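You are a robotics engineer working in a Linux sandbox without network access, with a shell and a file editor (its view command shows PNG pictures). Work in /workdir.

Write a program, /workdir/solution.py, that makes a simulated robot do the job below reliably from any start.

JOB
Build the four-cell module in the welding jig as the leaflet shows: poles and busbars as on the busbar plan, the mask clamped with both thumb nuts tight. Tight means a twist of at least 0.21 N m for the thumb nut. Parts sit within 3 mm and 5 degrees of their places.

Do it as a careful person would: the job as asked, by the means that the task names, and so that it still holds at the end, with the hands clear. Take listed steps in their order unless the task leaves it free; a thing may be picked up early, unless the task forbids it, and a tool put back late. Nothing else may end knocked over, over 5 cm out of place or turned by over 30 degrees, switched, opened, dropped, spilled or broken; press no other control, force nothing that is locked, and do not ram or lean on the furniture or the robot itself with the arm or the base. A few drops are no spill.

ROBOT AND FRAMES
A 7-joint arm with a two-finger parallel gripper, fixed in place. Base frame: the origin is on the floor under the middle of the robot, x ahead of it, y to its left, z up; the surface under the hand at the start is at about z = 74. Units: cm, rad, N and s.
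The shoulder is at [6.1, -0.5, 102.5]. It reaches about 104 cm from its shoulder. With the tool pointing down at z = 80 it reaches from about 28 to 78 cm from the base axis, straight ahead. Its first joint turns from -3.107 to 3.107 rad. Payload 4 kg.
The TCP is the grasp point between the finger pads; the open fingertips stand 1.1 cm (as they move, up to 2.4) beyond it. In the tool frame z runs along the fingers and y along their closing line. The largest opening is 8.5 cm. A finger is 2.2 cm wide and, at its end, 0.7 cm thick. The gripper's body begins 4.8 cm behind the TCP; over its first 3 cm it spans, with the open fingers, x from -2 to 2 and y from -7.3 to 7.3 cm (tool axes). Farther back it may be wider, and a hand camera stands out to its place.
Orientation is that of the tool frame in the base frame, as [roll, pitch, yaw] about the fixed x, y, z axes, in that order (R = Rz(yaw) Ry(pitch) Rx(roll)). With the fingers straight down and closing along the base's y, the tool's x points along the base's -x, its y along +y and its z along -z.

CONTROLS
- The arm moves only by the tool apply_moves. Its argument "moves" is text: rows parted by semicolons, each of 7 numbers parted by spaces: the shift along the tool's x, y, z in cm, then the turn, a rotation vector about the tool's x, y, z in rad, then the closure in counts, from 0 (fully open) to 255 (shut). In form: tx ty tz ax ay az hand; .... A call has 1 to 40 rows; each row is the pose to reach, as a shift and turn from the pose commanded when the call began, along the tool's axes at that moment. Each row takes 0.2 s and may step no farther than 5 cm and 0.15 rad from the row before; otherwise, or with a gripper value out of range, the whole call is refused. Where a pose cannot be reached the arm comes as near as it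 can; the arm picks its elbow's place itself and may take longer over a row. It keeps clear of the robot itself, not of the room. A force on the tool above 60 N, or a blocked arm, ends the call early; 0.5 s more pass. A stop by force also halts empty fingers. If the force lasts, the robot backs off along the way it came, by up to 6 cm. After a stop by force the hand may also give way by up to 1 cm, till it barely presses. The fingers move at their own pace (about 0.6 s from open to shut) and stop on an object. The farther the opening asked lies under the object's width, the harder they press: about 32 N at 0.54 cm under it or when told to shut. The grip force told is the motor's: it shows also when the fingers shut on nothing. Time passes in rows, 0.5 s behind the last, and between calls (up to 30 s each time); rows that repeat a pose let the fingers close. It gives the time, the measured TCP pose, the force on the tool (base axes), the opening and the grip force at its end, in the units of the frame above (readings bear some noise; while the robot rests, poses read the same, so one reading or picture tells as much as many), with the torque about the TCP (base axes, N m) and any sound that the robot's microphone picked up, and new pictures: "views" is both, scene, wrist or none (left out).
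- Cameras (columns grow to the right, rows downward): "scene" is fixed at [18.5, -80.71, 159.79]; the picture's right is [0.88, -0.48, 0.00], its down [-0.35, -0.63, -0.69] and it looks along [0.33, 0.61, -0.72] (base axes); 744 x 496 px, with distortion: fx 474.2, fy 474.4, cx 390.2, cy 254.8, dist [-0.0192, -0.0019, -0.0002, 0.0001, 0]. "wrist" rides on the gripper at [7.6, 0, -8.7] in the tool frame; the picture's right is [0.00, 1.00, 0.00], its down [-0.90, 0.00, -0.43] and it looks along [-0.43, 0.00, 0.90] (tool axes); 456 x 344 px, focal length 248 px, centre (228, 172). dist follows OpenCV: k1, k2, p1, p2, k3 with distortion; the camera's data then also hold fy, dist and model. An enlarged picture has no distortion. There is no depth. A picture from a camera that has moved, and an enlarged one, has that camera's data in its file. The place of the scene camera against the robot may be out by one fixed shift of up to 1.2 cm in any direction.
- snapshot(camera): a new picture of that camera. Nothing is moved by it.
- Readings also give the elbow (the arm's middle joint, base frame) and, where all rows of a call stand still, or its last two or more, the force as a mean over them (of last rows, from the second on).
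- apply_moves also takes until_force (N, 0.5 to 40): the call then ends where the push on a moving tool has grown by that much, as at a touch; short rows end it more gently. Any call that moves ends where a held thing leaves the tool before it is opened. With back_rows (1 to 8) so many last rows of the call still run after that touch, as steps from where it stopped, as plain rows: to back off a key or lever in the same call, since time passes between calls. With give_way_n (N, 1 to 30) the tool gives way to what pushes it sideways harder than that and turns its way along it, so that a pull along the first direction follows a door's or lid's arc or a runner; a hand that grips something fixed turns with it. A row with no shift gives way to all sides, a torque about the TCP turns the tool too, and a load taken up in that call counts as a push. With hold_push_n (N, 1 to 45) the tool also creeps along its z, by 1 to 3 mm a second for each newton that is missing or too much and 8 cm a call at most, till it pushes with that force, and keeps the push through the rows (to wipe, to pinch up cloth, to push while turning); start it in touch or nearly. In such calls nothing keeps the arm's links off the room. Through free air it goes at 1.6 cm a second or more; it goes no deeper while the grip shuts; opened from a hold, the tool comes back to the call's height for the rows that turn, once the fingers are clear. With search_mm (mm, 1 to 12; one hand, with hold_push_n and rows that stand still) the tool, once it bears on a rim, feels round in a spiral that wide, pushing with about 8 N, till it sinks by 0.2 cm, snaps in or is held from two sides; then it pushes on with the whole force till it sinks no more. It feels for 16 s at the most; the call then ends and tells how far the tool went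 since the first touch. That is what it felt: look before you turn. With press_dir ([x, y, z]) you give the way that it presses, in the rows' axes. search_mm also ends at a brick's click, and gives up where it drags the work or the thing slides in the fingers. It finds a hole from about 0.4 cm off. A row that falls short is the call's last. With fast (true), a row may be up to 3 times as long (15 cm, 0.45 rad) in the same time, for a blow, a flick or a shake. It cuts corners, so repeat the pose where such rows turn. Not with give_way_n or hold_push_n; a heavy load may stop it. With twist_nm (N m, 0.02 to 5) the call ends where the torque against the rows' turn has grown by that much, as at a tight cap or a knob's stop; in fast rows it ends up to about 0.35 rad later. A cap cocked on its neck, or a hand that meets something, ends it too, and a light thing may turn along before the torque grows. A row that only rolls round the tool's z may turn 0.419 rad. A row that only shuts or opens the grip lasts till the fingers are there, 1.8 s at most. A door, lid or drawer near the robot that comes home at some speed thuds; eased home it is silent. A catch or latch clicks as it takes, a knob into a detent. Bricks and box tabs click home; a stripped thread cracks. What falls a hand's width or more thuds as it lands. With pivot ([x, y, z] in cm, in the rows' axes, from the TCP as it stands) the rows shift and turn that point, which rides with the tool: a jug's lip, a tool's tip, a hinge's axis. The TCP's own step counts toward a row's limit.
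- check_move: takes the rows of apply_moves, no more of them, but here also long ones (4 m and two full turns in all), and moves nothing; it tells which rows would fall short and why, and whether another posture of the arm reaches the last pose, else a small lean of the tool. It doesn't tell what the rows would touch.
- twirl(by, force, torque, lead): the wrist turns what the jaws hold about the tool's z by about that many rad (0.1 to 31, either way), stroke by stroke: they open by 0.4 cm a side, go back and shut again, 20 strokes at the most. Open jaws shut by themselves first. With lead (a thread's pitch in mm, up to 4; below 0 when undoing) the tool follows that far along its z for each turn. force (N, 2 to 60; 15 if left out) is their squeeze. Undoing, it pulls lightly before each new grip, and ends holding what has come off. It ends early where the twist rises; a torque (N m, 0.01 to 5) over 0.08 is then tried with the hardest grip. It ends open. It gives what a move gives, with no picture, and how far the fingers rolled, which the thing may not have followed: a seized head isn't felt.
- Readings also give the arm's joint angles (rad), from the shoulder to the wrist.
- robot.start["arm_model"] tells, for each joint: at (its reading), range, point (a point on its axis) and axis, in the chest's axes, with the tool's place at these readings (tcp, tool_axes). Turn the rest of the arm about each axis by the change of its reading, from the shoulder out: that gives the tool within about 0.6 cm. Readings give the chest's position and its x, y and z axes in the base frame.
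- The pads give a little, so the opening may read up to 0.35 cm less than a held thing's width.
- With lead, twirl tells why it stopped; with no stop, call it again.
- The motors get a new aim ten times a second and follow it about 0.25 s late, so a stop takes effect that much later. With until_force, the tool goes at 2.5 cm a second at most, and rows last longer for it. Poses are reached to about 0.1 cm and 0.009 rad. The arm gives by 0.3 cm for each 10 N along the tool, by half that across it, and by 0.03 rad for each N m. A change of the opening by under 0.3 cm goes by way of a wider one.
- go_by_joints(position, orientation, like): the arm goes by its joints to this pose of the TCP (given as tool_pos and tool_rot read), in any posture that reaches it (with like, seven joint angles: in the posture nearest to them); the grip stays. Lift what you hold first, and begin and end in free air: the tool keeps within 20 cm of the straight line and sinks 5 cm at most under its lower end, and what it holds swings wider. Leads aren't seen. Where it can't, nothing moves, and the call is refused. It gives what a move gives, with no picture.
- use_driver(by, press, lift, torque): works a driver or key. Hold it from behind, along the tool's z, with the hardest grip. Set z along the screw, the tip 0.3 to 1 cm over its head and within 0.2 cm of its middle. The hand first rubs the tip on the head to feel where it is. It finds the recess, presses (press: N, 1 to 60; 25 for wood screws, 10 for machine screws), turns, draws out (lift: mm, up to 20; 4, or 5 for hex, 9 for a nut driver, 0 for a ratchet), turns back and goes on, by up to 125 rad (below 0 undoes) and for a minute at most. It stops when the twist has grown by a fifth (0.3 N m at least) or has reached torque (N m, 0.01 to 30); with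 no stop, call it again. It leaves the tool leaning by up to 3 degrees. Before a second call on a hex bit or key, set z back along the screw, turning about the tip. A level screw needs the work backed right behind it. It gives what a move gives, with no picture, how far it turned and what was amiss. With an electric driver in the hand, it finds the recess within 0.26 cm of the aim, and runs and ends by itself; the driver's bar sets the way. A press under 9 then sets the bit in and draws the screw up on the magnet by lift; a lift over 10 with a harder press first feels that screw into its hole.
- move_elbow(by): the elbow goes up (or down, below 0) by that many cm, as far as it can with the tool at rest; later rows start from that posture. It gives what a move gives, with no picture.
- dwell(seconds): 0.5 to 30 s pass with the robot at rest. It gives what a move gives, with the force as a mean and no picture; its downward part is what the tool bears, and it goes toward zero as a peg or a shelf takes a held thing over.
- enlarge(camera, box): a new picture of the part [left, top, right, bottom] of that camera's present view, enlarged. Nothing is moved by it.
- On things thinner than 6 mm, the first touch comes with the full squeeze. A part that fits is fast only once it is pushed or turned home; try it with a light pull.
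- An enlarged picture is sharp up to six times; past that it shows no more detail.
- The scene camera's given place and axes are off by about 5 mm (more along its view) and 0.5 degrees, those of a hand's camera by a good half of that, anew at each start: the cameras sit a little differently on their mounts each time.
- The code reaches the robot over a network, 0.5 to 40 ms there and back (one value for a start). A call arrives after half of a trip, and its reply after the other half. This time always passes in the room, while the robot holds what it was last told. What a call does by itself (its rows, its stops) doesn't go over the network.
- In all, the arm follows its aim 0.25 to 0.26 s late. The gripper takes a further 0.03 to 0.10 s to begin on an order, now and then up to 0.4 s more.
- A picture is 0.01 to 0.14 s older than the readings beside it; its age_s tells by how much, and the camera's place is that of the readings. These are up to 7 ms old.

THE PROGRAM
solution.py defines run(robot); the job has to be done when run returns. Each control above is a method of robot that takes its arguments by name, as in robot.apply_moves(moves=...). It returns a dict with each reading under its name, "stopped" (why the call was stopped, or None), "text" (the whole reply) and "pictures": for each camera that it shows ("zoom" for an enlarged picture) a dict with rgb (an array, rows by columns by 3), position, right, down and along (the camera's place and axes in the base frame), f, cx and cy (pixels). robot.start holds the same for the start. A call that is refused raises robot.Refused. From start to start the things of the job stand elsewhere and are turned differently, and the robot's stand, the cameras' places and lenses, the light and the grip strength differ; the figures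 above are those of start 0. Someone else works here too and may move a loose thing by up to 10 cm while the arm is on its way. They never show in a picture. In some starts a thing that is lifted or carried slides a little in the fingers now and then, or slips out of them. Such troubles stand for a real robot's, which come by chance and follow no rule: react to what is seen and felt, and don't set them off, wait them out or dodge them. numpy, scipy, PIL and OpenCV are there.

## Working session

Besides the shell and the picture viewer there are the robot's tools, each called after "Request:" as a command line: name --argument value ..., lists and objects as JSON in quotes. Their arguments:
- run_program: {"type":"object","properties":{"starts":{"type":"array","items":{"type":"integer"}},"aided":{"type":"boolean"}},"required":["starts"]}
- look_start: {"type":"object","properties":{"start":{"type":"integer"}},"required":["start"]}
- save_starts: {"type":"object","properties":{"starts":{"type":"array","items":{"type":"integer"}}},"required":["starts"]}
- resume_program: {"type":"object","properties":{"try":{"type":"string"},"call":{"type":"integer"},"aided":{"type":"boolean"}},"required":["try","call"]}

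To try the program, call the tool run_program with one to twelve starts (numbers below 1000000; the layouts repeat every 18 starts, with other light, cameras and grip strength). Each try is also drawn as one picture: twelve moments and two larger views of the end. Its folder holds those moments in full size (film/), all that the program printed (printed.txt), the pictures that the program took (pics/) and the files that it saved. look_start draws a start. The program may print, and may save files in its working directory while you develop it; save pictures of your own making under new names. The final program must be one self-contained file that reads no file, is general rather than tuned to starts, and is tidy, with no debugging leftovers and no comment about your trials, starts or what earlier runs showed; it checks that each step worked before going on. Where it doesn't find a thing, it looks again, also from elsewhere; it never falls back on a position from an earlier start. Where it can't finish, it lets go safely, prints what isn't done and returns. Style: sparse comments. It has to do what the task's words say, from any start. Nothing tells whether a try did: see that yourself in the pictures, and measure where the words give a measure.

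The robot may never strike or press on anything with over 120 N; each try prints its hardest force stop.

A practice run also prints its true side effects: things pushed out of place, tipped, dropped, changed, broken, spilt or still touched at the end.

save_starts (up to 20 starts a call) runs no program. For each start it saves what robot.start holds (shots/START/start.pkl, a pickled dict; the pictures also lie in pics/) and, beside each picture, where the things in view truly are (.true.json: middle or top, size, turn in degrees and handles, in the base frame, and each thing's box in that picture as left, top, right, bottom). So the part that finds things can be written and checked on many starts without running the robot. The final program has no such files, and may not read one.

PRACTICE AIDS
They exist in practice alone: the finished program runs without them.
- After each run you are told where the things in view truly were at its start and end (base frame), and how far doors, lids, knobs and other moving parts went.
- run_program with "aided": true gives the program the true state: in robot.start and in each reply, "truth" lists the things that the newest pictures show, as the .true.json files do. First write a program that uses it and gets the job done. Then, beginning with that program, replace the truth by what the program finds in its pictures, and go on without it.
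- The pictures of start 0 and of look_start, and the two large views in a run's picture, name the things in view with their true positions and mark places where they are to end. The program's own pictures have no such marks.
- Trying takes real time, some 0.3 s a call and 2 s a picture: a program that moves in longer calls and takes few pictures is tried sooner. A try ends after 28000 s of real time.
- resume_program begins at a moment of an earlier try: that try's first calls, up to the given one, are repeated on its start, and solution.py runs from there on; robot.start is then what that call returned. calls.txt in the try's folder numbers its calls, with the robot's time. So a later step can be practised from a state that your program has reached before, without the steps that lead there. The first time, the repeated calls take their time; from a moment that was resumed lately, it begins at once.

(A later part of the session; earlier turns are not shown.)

View /tmp/a.png

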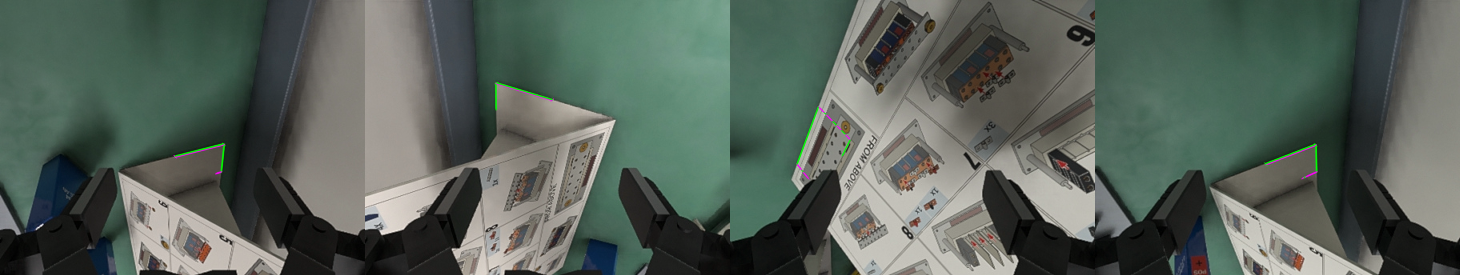

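```bash
cd /workdir/dev; wc -l *.py; cat make.sh; mkdir -p old/v12b; cp [a-x]_*.py old/v12b/; ./make.sh; wc ../solution.py
```

```text
   111 a_base.py
   166 b_arm.py
   343 c_vision.py
   240 d_shapes.py
   445 e_find.py
     2 ed.py
    38 explib.py
   137 f_bench.py
    18 fake.py
    22 find_all.py
   236 g_move.py
   320 h_plan.py
   210 i_handle.py
   376 j_job.py
    12 mont.py
    18 plan_all.py
    15 reg.py
    28 resume.py
   122 tools.py
    16 truth.py
    10 v.py
    47 x_data.py
    21 x_data2.py
    12 x_data3.py
   118 x_dev.py
  3083 total
#!/bin/sh
cd /workdir/dev; cat [a-w]_*.py "$@" > ../solution.py; python -m py_compile ../solution.py; wc -l ../solution.py
2584 ../solution.py
  2584  16544 129458 ../solution.py
```

```bash
cd /workdir/dev; cat a_base.py b_arm.py d_shapes.py
```

```text
"""Builds the four-cell module in the welding jig. Units: cm, rad, N."""
import collections
import copy
import functools
import itertools

import cv2
import numpy as np
from scipy.spatial.transform import Rotation

PI = np.pi
EX, EY, EZ = np.eye(3)


class Trouble(Exception):
    """A step did not work out; `place` is where things may have changed."""

    def __init__(self, message, place=None):
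        super().__init__(message)
        self.place = place


# ---------------------------------------------------------------- geometry

def unit(v):
    v = np.asarray(v, float)
    return v / np.maximum(np.linalg.norm(v, axis=-1, keepdims=True), 1e-12)


def wrap(angle):
    return (angle + PI) % (2 * PI) - PI


def rot(vector):
    return cv2.Rodrigues(np.asarray(vector, float))[0]


def rotvec(matrix):
    return Rotation.from_matrix(matrix).as_rotvec()


def pose(position=(0, 0, 0), rotation=None):
    T = np.eye(4)
    T[:3, 3] = position
    if rotation is not None:
        T[:3, :3] = rotation
    return T


def inv(T):
    return pose(-T[:3, :3].T @ T[:3, 3], T[:3, :3].T)


def apply(T, points):
    return np.asarray(points, float) @ T[:3, :3].T + T[:3, 3]


def shifted(T, shift):
    return pose(T[:3, 3] + shift, T[:3, :3])


def turned(T, vector, about):
    R = rot(vector)
    return pose(about + R @ (T[:3, 3] - about), R @ T[:3, :3])


def gap(A, B):
    """Distance and angle between two poses."""
    cosine = (np.trace(A[:3, :3].T @ B[:3, :3]) - 1) / 2
    return np.linalg.norm(A[:3, 3] - B[:3, 3]), np.arccos(np.clip(cosine, -1, 1))


def blend(A, B, share):
    R = rot(share * rotvec(B[:3, :3] @ A[:3, :3].T)) @ A[:3, :3]
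    return pose(A[:3, 3] + share * (B[:3, 3] - A[:3, 3]), R)


def dense(path, step=1.0):
    """The poses of a path with others between them."""
    poses = [path[0]]
    for A, B in zip(path, path[1:]):
        distance, angle = gap(A, B)
        count = int(max(distance, angle * 12) / step) + 1
        poses += [blend(A, B, (i + 1) / count) for i in range(count)]
    return np.array(poses)


def backed(T, distance):
    return shifted(T, -distance * T[:3, 2])


def lean(T):
    """The angle between a tool pose and straight down."""
    return np.arccos(np.clip(-T[..., 2, 2], -1, 1))


def axes(z, y):
    z = unit(z)
    y = unit(y - np.dot(y, z) * z)
    return np.column_stack([np.cross(y, z), y, z])


def heading(angle):
    return np.array([np.cos(angle), np.sin(angle), 0.0])


def aligning(a, b):
    """The smallest turn that takes direction a to direction b."""
    axis = np.cross(a, b)
    return unit(axis) * np.arctan2(np.linalg.norm(axis), np.dot(a, b))


# ---------------------------------------------------------------- the arm

MAX_OPENING = 8.5
CAMERA_MOUNT = pose([7.64, 0, -8.64], axes([-0.4305, 0, 0.9026], np.array([-0.9026, 0, -0.4305])))


def closure(opening):
    return int(round(np.interp(opening, [0, 0.81, 1.87, 3.53, 5.23, 6.85, 8.51], [255, 230, 200, 150, 100, 50, 0])))


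def tip_reach(opening):
    """How far the fingertips stand beyond the TCP."""
    return np.sqrt(5.715 ** 2 - (opening / 2 - 0.5) ** 2) - 3.25


class Arm:
    """Moves to poses given in the base frame and keeps track of the commanded pose."""

    def __init__(self, robot):
        self.robot = robot
        self.reply = robot.start
        self.aim = self.measured()
        self.grip, self.trail = closure(self.width), []
        model = robot.start["arm_model"]
        points = np.array(model["point"])
        self.shoulder = np.array(robot.start["chest position"]) + points[1] * [1, 0, 1]
        self.upper = np.linalg.norm(points[3] - points[1])
        self.fore = np.linalg.norm(points[5] - points[3])
        self.hand = np.linalg.norm(np.array(model["tcp"]) - points[5])

    @property
    def width(self):
        return self.reply["width"]

    @property
    def force(self):
        return np.array(self.reply["ft_force"])

    def measured(self):
        return pose(self.reply["tool_pos"], Rotation.from_euler("xyz", self.reply["tool_rot"]).as_matrix())

    def forearm(self, position, z):
        """Shoulder-to-wrist distance and the forearm's direction, with the elbow up."""
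        span = position - self.hand * z - self.shoulder
        length = np.linalg.norm(span)
        along = span / length
        up = unit(EZ - along[2] * along)
        cosine = np.clip((self.fore ** 2 + length ** 2 - self.upper ** 2) / (2 * self.fore * length), -1, 1)
        return length, along * cosine - up * np.sqrt(1 - cosine ** 2)

    def spin(self, T):
        """About the last joint's angle at this pose."""
        z = T[:3, 2]
        hinge = unit(np.cross(z, self.forearm(T[:3, 3], z)[1]))
        return -np.arctan2(np.cross(hinge, T[:3, 1]) @ z, hinge @ T[:3, 1])

    def with_spin(self, position, z, spin):
        hinge = unit(np.cross(z, self.forearm(position, z)[1]))
        return pose(position, axes(z, rot(-spin * z) @ hinge))

    def reaches(self, T, margin=0.0):
        position, z = T[:3, 3], T[:3, 2]
        length, forearm = self.forearm(position, z)
        bend = np.arccos(np.clip(forearm @ z, -1, 1))
        wrist = (position - self.hand * z - self.shoulder) * [1, 1, 0]
        camera = apply(T, CAMERA_MOUNT[:3, 3])
        return bool(25.5 + margin < length < self.upper + self.fore - 0.7 - margin and 0.4 + 0.07 * margin < bend < 1.95
                    and np.linalg.norm(wrist) > 15 + 1.5 * margin
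                    and unit(np.cross(z, forearm)) @ unit(np.cross(wrist, EZ)) > 0.12 * margin
                    and min(np.linalg.norm((p - self.shoulder)[:2]) for p in (position, camera)) > 17)

    def allows(self, T, margin=0.0):
        return self.reaches(T, margin) and abs(self.spin(T)) < 2.85

    def outward(self, position):
        return unit((position - self.shoulder) * [1, 1, 0])

    def present_spin(self):
        joint = self.reply["joint angles"][6]
        return joint + wrap(self.spin(self.aim) - joint)

    def twisted(self):
        """Whether the shoulder or the wrist has swung over to its other side, where the joints soon run out."""
        _, shoulder, upper, _, fore, wrist, _ = self.reply["joint angles"]
        return abs(upper) > (0.8 if shoulder < 0 else 2.0) or abs(fore) > 2.0 or wrist < 0

    def untwist(self, position):
        """Goes by the joints to the usual posture: elbow up, tool straight down."""
        out = self.outward(position)
        angles = Rotation.from_matrix(self.with_spin(position, -EZ, 0)[:3, :3]).as_euler("xyz")
        self.call("go_by_joints", position=position.tolist(), orientation=angles.tolist(),
                  like=[float(np.arctan2(out[1], out[0])), 0.25, 0, 1.4, 0, 1.5, 0])
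        self.aim = self.measured()

    def call(self, control, **arguments):
        try:
            self.reply = getattr(self.robot, control)(**arguments)
        except self.robot.Refused as refusal:
            raise Trouble("a call was refused (%s)" % refusal)
        return self.reply

    def send(self, poses, grips=None, **options):
        """One call of rows. Returns whether it ran to its end."""
        start, rows = self.aim, []
        for T, grip in zip(poses, grips or [self.grip] * len(poses)):
            step = inv(start) @ T
            rows.append("%.4f %.4f %.4f %.5f %.5f %.5f %d" % (*step[:3, 3], *rotvec(step[:3, :3]), grip))
            self.grip = grip
        self.call("apply_moves", moves="; ".join(rows), **options)
        fine = not self.reply["stopped"] and "out of reach" not in self.reply["text"]
        if fine and gap(self.measured(), poses[-1])[0] > 0.4:
            self.rest(1.0)
        now = self.measured()
        distance, angle = gap(now, poses[-1])
        if not fine or distance > 1.0 or angle > 0.06:
            self.aim = now
            self.trail = [start] + poses[:int(np.argmin([gap(now, T)[0] for T in poses]))]
            return False
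        self.aim = poses[-1] if np.linalg.norm(self.force) > 5 else blend(poses[-1], now, 0.15)
        return True

    def follow(self, path, speed=3.5, **options):
        """Runs along a dense list of poses, easing in and out; speed is in cm a row."""
        poses = [self.aim] + list(path)
        lengths = [max(d / speed, a / min(0.135, speed * 0.06), 1e-6)
                   for d, a in (gap(A, B) for A, B in zip(poses, poses[1:]))]
        marks = np.r_[0, np.cumsum(lengths)]
        count = int(np.ceil(marks[-1] + (2 if speed > 1 and marks[-1] > 0.3 else 0)))
        pace = np.minimum(np.minimum(np.arange(1, count + 1), np.arange(count, 0, -1)) / 3, 1)
        if speed <= 1:
            pace[:] = 1
        rows = []
        for mark in np.cumsum(pace) / pace.sum() * marks[-1]:
            i = min(np.searchsorted(marks, mark, side="right"), len(lengths)) - 1
            rows.append(blend(poses[i], poses[i + 1], (mark - marks[i]) / lengths[i]))
        return all(self.send(rows[i:i + 40], **options) for i in range(0, len(rows), 40))

    def arc(self, A, B, spin_a, spin_b, bow=(0, 0)):
        """Poses from A to B round the shoulder, the last joint turning evenly; bow bends them outward and up."""
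        a, b = A[:3, 3] - self.shoulder, B[:3, 3] - self.shoulder
        ends = np.array([[np.hypot(v[0], v[1]), np.arctan2(v[1], v[0]), v[2]] for v in (a, b)])
        za, zb = (rot(-end[1] * EZ) @ T[:3, 2] for end, T in zip(ends, (A, B)))
        count = int(max(np.linalg.norm(a - b) / 3, abs(spin_a - spin_b) / 0.15, np.linalg.norm(za - zb) / 0.1)) + 1
        path = []
        for share in np.arange(1, count + 1) / count:
            bend = np.sin(PI * share) ** 0.7 * np.array([bow[0], 0, bow[1]])
            radius, angle, height = ends[0] + share * (ends[1] - ends[0]) + bend
            z = rot(angle * EZ) @ unit(za + share * (zb - za))
            path.append(self.with_spin(self.shoulder + radius * heading(angle) + height * EZ, z,
                                       spin_a + share * (spin_b - spin_a)))
        return path

    def set_opening(self, opening):
        self.send([self.aim] * 3, [closure(opening)] * 3)

    def twirl(self, angle, torque, pitch):
        """Turns what is between the fingers along its thread. Returns how far, and whether the torque was met."""
        reply = self.call("twirl", by=float(angle), force=15, torque=torque, lead=float(np.copysign(10 * pitch, angle)))
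        self.aim, self.grip = self.measured(), closure(self.width)
        return abs(reply["fingers rolled"]), "torque asked" in (reply["stopped"] or "")

    def rest(self, seconds=0.5):
        """Stands still; returns the mean force on the tool."""
        return np.array(self.call("dwell", seconds=seconds)["mean force"])



# ---------------------------------------------------------------- the things

GREEN, BLUE, RED, BLACK, CREAM, ORANGE, METAL, BRASS, COPPER, WHITE, HOLE, DARK, SHINY, EDGY, OPEN = range(15)
CELL_SEATS = (4.62, 1.54, -1.54, -4.62)
PLATE_SEATS = (7.22, -7.22)
SLOT_SEATS = (3.08, 0.0, -3.08)
POST_SEATS = (10.76, -10.76)
POLE_ROW = 1.6
RIB_TOP, WALL_TOP, STACK_TOP, BOSS_TOP, PIN_TOP, STUD_TOP = 2.2, 4.44, 11.0, 11.4, 12.0, 14.95


@functools.cache
def gripper_shape(opening, whole):
    s = Shape("hand")
    tip, y = tip_reach(opening), opening / 2
    for k in (1, -1):
        s.block([-1.1, k * y, tip - 3.8], [1.1, k * (y + 0.7), tip])
        s.block([-0.8, k * y, tip - 3.8], [0.8, k * (y + 1.4), tip - 0.7])
        s.block([-1.6, k * (y + 0.2), tip - 7], [1.6, k * (y + 3.0), tip - 3.8])
    span = 6.3 + 0.14 * opening
    s.block([-2, -span, -9.6], [2, span, -4.8])
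    if whole:
        s.block([-3.8, -4.2, -20], [3.8, 4.2, -7.8])
        s.block([-5.7, -1.6, -12.4], [-3.7, 1.6, -8.5])
        s.block([3.7, -1.5, -13.3], [9.8, 1.5, -8.2])
        s.block([0, -4.6, -17.3], [7.7, 4.6, -13.3])
        s.block([-4.8, -4.8, -36], [4.8, 4.8, -20])
    return s.done()


def hand_shape(opening, whole=False):
    """The fingers and the palm; the whole hand also has the camera and the wrist."""
    return gripper_shape(round(float(opening), 1), whole)


def plain_shape(name, low, high):
    s = Shape(name)
    s.block(low, high)
    return s.done()


def jig_shape():
    s = Shape("jig", 0.5)
    s.box([-6.7, -13.4, -1.2], [5.0, 13.4, 0], 0.05, 0.5, bottom=False)
    s.paint(METAL, [-6, 10, 0], [4.5, 13, 0], EZ, 1.5)
    s.paint(METAL, [-6, -13, 0], [4.5, -10, 0], EZ, 1.5)
    s.paint(METAL, [-1.5, -7, 0], [1.5, 7, 0], EZ, 1.5)
    for x in (-6.34, -4.39):
        s.line([x, -6.16, 0], [x, 6.16, 0], EZ, weight=0.5)
    for y in (-6.16, 6.16):
        s.line([-6.34, y, 0], [-4.39, y, 0], EZ, weight=0.5)
    for k, y in enumerate(CELL_SEATS):
        s.paint(BLACK if k % 2 else RED, [-6.1, y - 1.3, 0], [-4.6, y + 1.3, 0], EZ)
    for k in (1, -1):
        s.block([k * 3.17, -9.43, 0], [k * 3.97, 9.43, WALL_TOP])
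        s.block([-3.17, k * 8.49, 0], [3.17, k * 9.43, WALL_TOP])
        s.paint(CREAM, [k * 3.5, -9, WALL_TOP], [k * 3.5, 9, WALL_TOP], EZ, 1)
        s.paint(CREAM, [-3, k * 8.96, WALL_TOP], [3, k * 8.96, WALL_TOP], EZ, 1)
        s.line([k * 3.97, -9.43, WALL_TOP], [k * 3.97, 9.43, WALL_TOP], EZ, k * EX, 0.1)
        s.line([-3.97, k * 9.43, WALL_TOP], [3.97, k * 9.43, WALL_TOP], EZ, k * EY, 0.1)
        s.line([-3.17, k * 8.49, WALL_TOP], [3.17, k * 8.49, WALL_TOP], EZ, -k * EY, 0.1)
        for m in (1, -1):
            s.line([k * 3.97, m * 9.43, 0], [k * 3.97, m * 9.43, WALL_TOP], k * EX, m * EY, 0.1)
            s.line([k * 3.17, m * 5.95, WALL_TOP], [k * 3.17, m * 8.49, WALL_TOP], EZ, -k * EX, 0.1)
            for near, far in ((0.22, 2.86), (3.3, 5.95)):
                s.block([k * 2.77, m * near, 0], [k * 3.17, m * far, WALL_TOP])
                s.line([k * 2.77, m * near, WALL_TOP], [k * 2.77, m * far, WALL_TOP], EZ, -k * EX, 0.08)
                s.line([k * 2.77, m * near, 0], [k * 2.77, m * near, WALL_TOP], -k * EX, -m * EY, 0.06, 0.5)
                s.line([k * 2.77, m * far, 0], [k * 2.77, m * far, WALL_TOP], -k * EX, m * EY, 0.06, 0.5)
        s.rod(0, k * POST_SEATS[0], 0, 12.5, 0.88, 0.7)
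        s.rod(0, k * POST_SEATS[0], 12.5, STUD_TOP, 0.375)
    return s.done()


def rack_shape():
    s = Shape("rack", 1.0)
    s.box([-10.98, -11.48, -0.8], [10.98, 11.48, 0], 0.15, bottom=False)
    s.paint(METAL, [-10.5, -11, 0], [10.5, 11, 0], EZ, 2.5)
    pockets = [(-6, y, 1.42) for y in (-7.5, -2.5, 2.5, 7.5)] + [(6, y, 1.27) for y in (3.5, 8.5)]
    for x, y, half in pockets + [(6, y, 0.2) for y in (-1.3, -5.1, -8.9)]:
        for k in (1, -1):
            s.box([x - 2.38, y + k * half, 0], [x + 2.38, y + k * (half + 0.5), RIB_TOP], 0.05, 0.2, bottom=False)
    return s.done()


PEDESTALS = ((-4, 7.5), (-4, 0), (-4, -7.5), (-9, 7.5), (-9, 0))


def tray_shape():
    s = Shape("tray", 1.0)
    s.box([-13.48, -12.48, -0.8], [13.48, 12.48, 0], 0.15, bottom=False)
    s.paint(METAL, [-13, -12, 0], [13, 12, 0], EZ, 2.5)
    for x, y in PEDESTALS:
        s.block([x - 0.7, y - 1.8, 0], [x + 0.7, y + 1.8, 1.0])
    for y in (5, -5):
        s.block([-0.2, y - 0.8, 0], [4.2, y + 0.8, 1.0])
    return s.done()


def sign_shape(name, width, height):
    """A board that leans back by 30 degrees: x runs up its face from the lower edge, z out of it."""
    s = Shape(name, 1.2)
    y = width / 2
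    s.block([0, -y, -8], [height, y, 0])
    s.line([0, -y, 0], [0, y, 0], EZ, -EX)
    s.paint(WHITE, [0.6, -y, 0], [0.6, y, 0], EZ, 3)
    s.paint(GREEN, [-1.2, -y, 1.2], [-1.2, y, 1.2], EZ, 3)
    for k in (1, -1):
        s.line([0, k * y, 0], [height, k * y, 0], EZ, k * EY)
        s.paint(WHITE, [0, k * (y - 0.6), 0], [height, k * (y - 0.6), 0], EZ, 2)
        s.paint(GREEN, [-1, k * (y + 1.2), 0], [7, k * (y + 1.2), 0], EZ, 0.8)
    return s.done()


def upright_shape(name, thickness, width, height, colour, radius):
    s = Shape(name)
    x, y = thickness / 2, width / 2
    s.box([-x, -y, 0], [x, y, height], radius)
    for k in (1, -1):
        s.paint(colour, [k * x, 0.2 - y, 0.2], [k * x, y - 0.2, height - 0.2], k * EX, 1.8)
        if thickness > 1:
            s.paint(colour, [0.2 - x, k * y, 0.2], [x - 0.2, k * y, 6.6], k * EY, 1.1)
            s.rod(0, k * POLE_ROW, height, BOSS_TOP, 0.54, 0.5, 0.5)
            s.rod(0, k * POLE_ROW, BOSS_TOP, PIN_TOP, 0.25, 0.5, 0)
    return s


def cell_shape():
    s = upright_shape("cell", 2.7, 5.4, STACK_TOP, BLUE, 0.17)
    s.line([-1.23, 0.48, STACK_TOP], [1.23, 0.48, STACK_TOP], EZ)
    s.paint(BLUE, [-1.1, -2.5, 0], [1.1, 2.5, 0], -EZ, 1.3)
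    for k in (1, -1):
        s.paint(RED, [k * 0.9, 0.6, STACK_TOP], [k * 0.9, 2.5, STACK_TOP], EZ)
        s.paint(RED, [k * 0.7, 2.7, 7], [k * 0.7, 2.7, 10.4], EY, 1.1)
    return s.done()


def plate_shape():
    s = upright_shape("end plate", 2.4, 6.2, STACK_TOP, BLACK, 0.12)
    s.paint(BLACK, [-1, -2.9, 0], [1, 2.9, 0], -EZ, 1.3)
    s.paint(BLACK, [-1, -0.8, STACK_TOP], [1, 0.8, STACK_TOP], EZ, 0.9)
    for k, normal in itertools.product((1, -1), (EZ, EX, -EX)):
        s.paint(BRASS, [0, k * POLE_ROW - 0.3, 11.35], [0, k * POLE_ROW + 0.3, 11.35], normal, 0.3)
    return s.done()


def separator_shape():
    s = upright_shape("separator", 0.3, 6.2, 9.8, CREAM, 0.03)
    s.paint(CREAM, [0, -3, 9.8], [0, 3, 9.8], EZ, 1.5)
    for k in (1, -1):
        s.paint(CREAM, [0, k * 3.1, 4.5], [0, k * 3.1, 9.6], k * EY, 1.7)
    return s.done()


def pole_places():
    return [np.array([x, y, 0]) for x in CELL_SEATS + PLATE_SEATS for y in (POLE_ROW, -POLE_ROW)]


def cover_shape():
    s = Shape("cover")
    s.box([-8.4, -2.7, 0], [8.4, 2.7, 0.4], 0.02)
    for z, normal in ((0.4, EZ), (0, -EZ)):
        for place in pole_places():
            s.ring(place + z * EZ, 0.65, normal, -1, 8)
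        s.paint(ORANGE, [-8.4, -0.6, z], [8.4, 0.6, z], normal, 0.8)
        for y in (-2.45, 2.45):
            s.paint(ORANGE, [-8.4, y, z], [8.4, y, z], normal, 1.5)
    return s.done()


def mask_shape():
    s = Shape("mask")
    s.box([-12.2, -2.7, 1.3], [12.2, 2.7, 1.9], 0.02)
    s.block([-7.8, -2.2, 0], [7.8, 2.2, 1.3])
    for place in pole_places():
        s.ring(place + 1.9 * EZ, 0.4, EZ, -1, 8)
        s.paint(HOLE, place + 1.9 * EZ, place + 1.9 * EZ, EZ)
        for radius in (0.4, 0.67):
            s.ring(place, radius, -EZ, 0, 6)
        for rim in (place + 0.54 * heading(k * PI / 2) for k in range(4)):
            s.paint(COPPER, rim, rim, -EZ)
    for k, (z, normal) in itertools.product((1, -1), ((1.9, EZ), (1.3, -EZ))):
        s.ring(np.array([k * POST_SEATS[0], 0, z]), 0.43, normal, -1, 10)
        s.paint(METAL, [0, -0.8, z], [k * 9.6, 0.8, z], normal, 1.6)
        s.paint(METAL, [k * 8.5, -2.7, z], [k * 12.2, 2.7, z], normal, 2.4)
    return s.done()


def busbar_shape(name, length, span, colour, sleeve):
    s = Shape(name, 0.25)
    s.box([-length / 2, -0.9, 0], [length / 2, 0.9, 0.15], 0.02)
    s.block([-0.445, -0.9, 0.15], [0.445, 0.9, 1.1])
    for k in (1, -1):
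        for z, normal in ((0.15, EZ), (0, -EZ)):
            s.ring(np.array([k * span, 0, z]), 0.36, normal, -1, 10)
            for y in (-0.62, 0.62):
                s.paint(colour, [k * 0.6, y, z], [k * length / 2, y, z], normal, 0.5)
        s.line([k * 0.445, -0.9, 1.13], [k * 0.445, 0.9, 1.13], EZ, k * EX, 0.44)
        s.paint(sleeve, [k * 0.445, -0.8, 0.3], [k * 0.445, 0.8, 0.8], k * EX, 0.4)
        arch = [(0.445, 0.15), (0.445, 0.69), (0.36, 0.95), (0.15, 1.11), (-0.15, 1.11), (-0.36, 0.95),
                (-0.445, 0.69), (-0.445, 0.15)]
        for (x0, z0), (x1, z1) in zip(arch, arch[1:]):
            s.line([x0, k * 0.9, z0], [x1, k * 0.9, z1], k * EY, unit([z1 - z0, 0, x0 - x1]), weight=0.7)
            rim = [0.4 * (x0 + x1), k * 0.9, 0.46 * (z0 + z1)]
            s.paint(sleeve, rim, rim, k * EY)
        s.paint(colour, [-length / 2, k * 0.9, 0.075], [length / 2, k * 0.9, 0.075], k * EY, 0.4)
    s.paint(sleeve, [-0.3, -0.8, 1.1], [0.3, 0.8, 1.1], EZ, 0.35)
    return s.done()


def nut_shape():
    """A knurled head on a narrow collar."""
    s = Shape("thumb nut", 0.25)
    s.rod(0, 0, 0.6, 1.68, 1.37, 1, 0)
    s.rod(0, 0, 0, 0.6, 0.89, 1, 0)
    s.ring(1.68 * EZ, 1.29, EZ, 1, 24)
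    s.ring(0.6 * EZ, 1.36, -EZ, 1, 24)
    s.ring(0 * EZ, 0.89, -EZ, 1, 18)
    for z, normal in ((1.68, EZ), (0, -EZ)):
        s.ring(z * EZ, 0.42, normal, -1, 12)
    for out in (heading(k * PI / 4) for k in range(8)):
        for place, normal in ((0.9 * out + 1.68 * EZ, EZ), (0.66 * out, -EZ), (1.37 * out + 1.14 * EZ, out)):
            s.paint(BRASS, place, place, normal)
    return s.done()


TABLE, DOT = plain_shape("table", [-100, -120, -20], [100, 120, 0]), plain_shape("dot", [-0.01] * 3, [0.01] * 3)
WALL, PADS = plain_shape("wall", [-150, 0, -80], [150, 20, 150]), plain_shape("pads", [-1.1, -5, -3.8], [1.1, 5, 0])
JIG, RACK, TRAY = jig_shape(), rack_shape(), tray_shape()
LEAFLET, PLAN = sign_shape("leaflet", 42, 30), sign_shape("plan", 30, 21.2)
CELL, PLATE, SEPARATOR = cell_shape(), plate_shape(), separator_shape()
COVER, MASK, NUT = cover_shape(), mask_shape(), nut_shape()
LINK = busbar_shape("link busbar", 4.68, 1.54, SHINY, SHINY)
RED_BAR = busbar_shape("red end busbar", 4.15, 1.3, COPPER, RED)
BLACK_BAR = busbar_shape("black end busbar", 4.15, 1.3, COPPER, DARK)
BUSBARS = (RED_BAR, BLACK_BAR, LINK)
SMALL, TALL = BUSBARS + (NUT,), (SEPARATOR, CELL, PLATE)
STOCK = {CELL: 4, PLATE: 2, COVER: 1, SEPARATOR: 3, MASK: 1, NUT: 2, RED_BAR: 1, BLACK_BAR: 1, LINK: 3}
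```

```bash
cd /workdir/dev; cat f_bench.py
```

```text
# ---------------------------------------------------------------- what stands on the table

TABLE_HEIGHT = 74.0
BESIDE_JIG = {TRAY: (-3.5, -30.5, -0.4), RACK: (-2.5, 30, -0.4)}


class Bench:
    """The fixtures and the parts, where they were last seen."""

    def __init__(self):
        self.table = Body(TABLE, pose([50, 0, TABLE_HEIGHT]))
        self.jig = self.tray = self.rack = self.border = None
        self.fixtures, self.loose, self.mounted, self.doubts = [self.table], [], [], []

    @property
    def ground(self):
        return self.table.T[2, 3]

    def scene(self, but=None):
        return [body for body in self.fixtures + self.loose + self.mounted if body is not but]

    def holder(self, shape):
        return self.rack if shape in TALL else self.tray

    def inset(self, places):
        """How far within the table's border each place lies."""
        sides = unit(np.roll(self.border, -1, 0) - self.border)
        within = places[:, None] - self.border
        return np.min(sides[:, 0] * within[..., 1] - sides[:, 1] * within[..., 0], axis=1)

    def places(self, step, centre=None, radius=None, beyond=1.5):
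        """A grid of places on the table, or on the part of it round a centre."""
        low, high = self.border.min(0) - beyond, self.border.max(0) + beyond
        grid = np.stack(np.meshgrid(*(np.arange(a, b, step) for a, b in zip(low, high))), -1).reshape(-1, 2)
        if centre is None:
            centre, radius = np.zeros(2), 93 + beyond
        grid = grid[np.linalg.norm(grid - centre[:2], axis=1) < radius]
        return grid[self.inset(grid) > -beyond]

    def align(self, bodies, views, reaches, slack, good):
        """Fits fixtures together with the camera's seat on the hand, from other guesses too if the jig fits badly."""
        guess, poses = View.fix, [body.T for body in bodies]
        for shift in (0 * EX, 0.6 * EX, -0.6 * EX, 0.6 * EY, -0.6 * EY):
            View.fix = shifted(guess, shift)
            for body, T in zip(bodies, poses):
                body.T = T
            fit(bodies, views, self.scene(), reaches, slack, calibrate=True)
            if self.jig.score > good:
                return
        View.fix = np.eye(4)
        raise Trouble("the jig is not clearly in sight")

    def find_fixtures(self, views):
        balance(views)
        self.fixtures, self.loose = [self.table], []
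        grid = np.array(list(itertools.product(range(10, 96), range(-90, 91), [self.ground])))
        green = (votes(grid, views, GREEN) > 0.55).reshape(86, 181).astype(np.uint8)
        green = cv2.morphologyEx(green, cv2.MORPH_OPEN, np.ones((3, 3), np.uint8)).ravel() > 0
        self.border = cv2.convexHull(grid[green, :2].astype(np.float32))[:, 0].astype(float)
        found = seek(JIG, 1, views, self.places(2), self.ground, [], 0.2)
        if not found:
            raise Trouble("the jig is not in sight")
        self.jig = Body(JIG, levelled(found[0].T, self.ground + 1.2))
        self.align([self.jig], views, (2, 1.4, 1, 0.5, 0.25), LEVEL, 0.5)
        self.tray, self.rack = (Body(shape, self.jig.T @ pose(place)) for shape, place in BESIDE_JIG.items())
        self.fixtures = [self.table, self.jig, self.tray, self.rack]
        for body in (self.tray, self.rack):
            fit([body], views, self.fixtures, (1.5, 0.7, 0.3), LEVEL)
            if body.score < 0.4:
                for found in seek(body.shape, 1, views, self.places(2), self.ground, self.scene(body), 0.3):
                    body.T = levelled(found.T, self.ground + 0.8)
        fit(self.fixtures[1:], views, self.fixtures, (0.5, 0.25), LEVEL, calibrate=True)
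        for shape, side in ((LEAFLET, 1), (PLAN, -1)):
            places = self.places(LOOKS[shape].step, beyond=20)
            behind, left = (places - self.jig.T[:2, 3] - [10, -10]).T
            self.fixtures += seek(shape, 1, views, places[(behind > 0) & (side * left > 0)], self.ground, self.fixtures, 0.3)
        # The table stands with its left end to a wall.
        self.fixtures.append(Body(WALL, pose([0, self.border[:, 1].max() + 2.5, self.ground])))

    def exposure(self, body, views):
        """The largest share of the body that one of the views shows."""
        points = apply(body.T, body.shape.spots[:, :3])
        return max(in_sight(points, view, self.scene(body)).mean() for view in views)

    def confirm(self, body, views):
        """Refits the body to fresh views; tells whether it is still there."""
        near = climb(body.shape, body.T, views, np.array([0.6, 0.6, 0.05, 0.02, 0.02, 0.15]))[0]
        tries = [Body(body.shape, T) for T in (body.T.copy(), near)]
        for fresh in tries:
            settle(fresh, views, self.scene(body), slack=np.array([0.5, 0.5, 0.15, 0.06, 0.06, 0.1]))
        fresh = tries[int(tries[1].score > tries[0].score + 0.05)]
        if body.shape is NUT:
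            fresh.T[:3, :3] = rot(aligning(body.T[:3, 2], fresh.T[:3, 2])) @ body.T[:3, :3]
        if fresh.score >= GOOD_FIT:
            body.T, body.score = fresh.T, fresh.score
        return fresh.score >= GOOD_FIT

    def review(self, views, bodies):
        """Forgets those of the bodies that the views should show and do not."""
        for body in list(bodies):
            if self.exposure(body, views) > 0.6 and not self.confirm(body, views):
                self.forget(body)

    def review_signs(self, views):
        """Finds anew a sign that no longer stands where it did."""
        for sign in [body for body in self.fixtures if body.shape in (LEAFLET, PLAN) and self.exposure(body, views) > 0.5]:
            old = Body(sign.shape, sign.T)
            settle(old, views, self.scene(sign), slack=RESTING)
            if old.score < 0.5:
                places = self.places(LOOKS[sign.shape].step, sign.middle, 12, 30)
                for found in seek(sign.shape, 1, views, places, self.ground, self.fixtures[:4], max(old.score + 0.15, 0.5)):
                    sign.T = found.T

    def mount(self, body):
        self.loose.remove(body)
        self.mounted.append(body)
        if body.shape is not NUT:
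            body.T = body.seat

    def forget(self, body):
        self.loose.remove(body)
        self.doubts.append(body)

    def missing(self, shape):
        return STOCK[shape] - sum(body.shape is shape for body in self.loose + self.mounted)

    def lacking(self, shapes):
        return [shape for shape in shapes if self.missing(shape) > 0]

    def find_parts(self, shapes, views, centre=None, radius=None, tumbled=False, beyond=1.5):
        """Looks for those parts of these shapes that are not accounted for."""
        for shape in self.lacking(shapes):
            places = self.places(LOOKS[shape].step, centre, radius, beyond)
            self.loose += seek(shape, self.missing(shape), views, places, self.ground, self.scene(),
                               GOOD_FIT + 0.05 * tumbled, tumbled, self.doubts)
```

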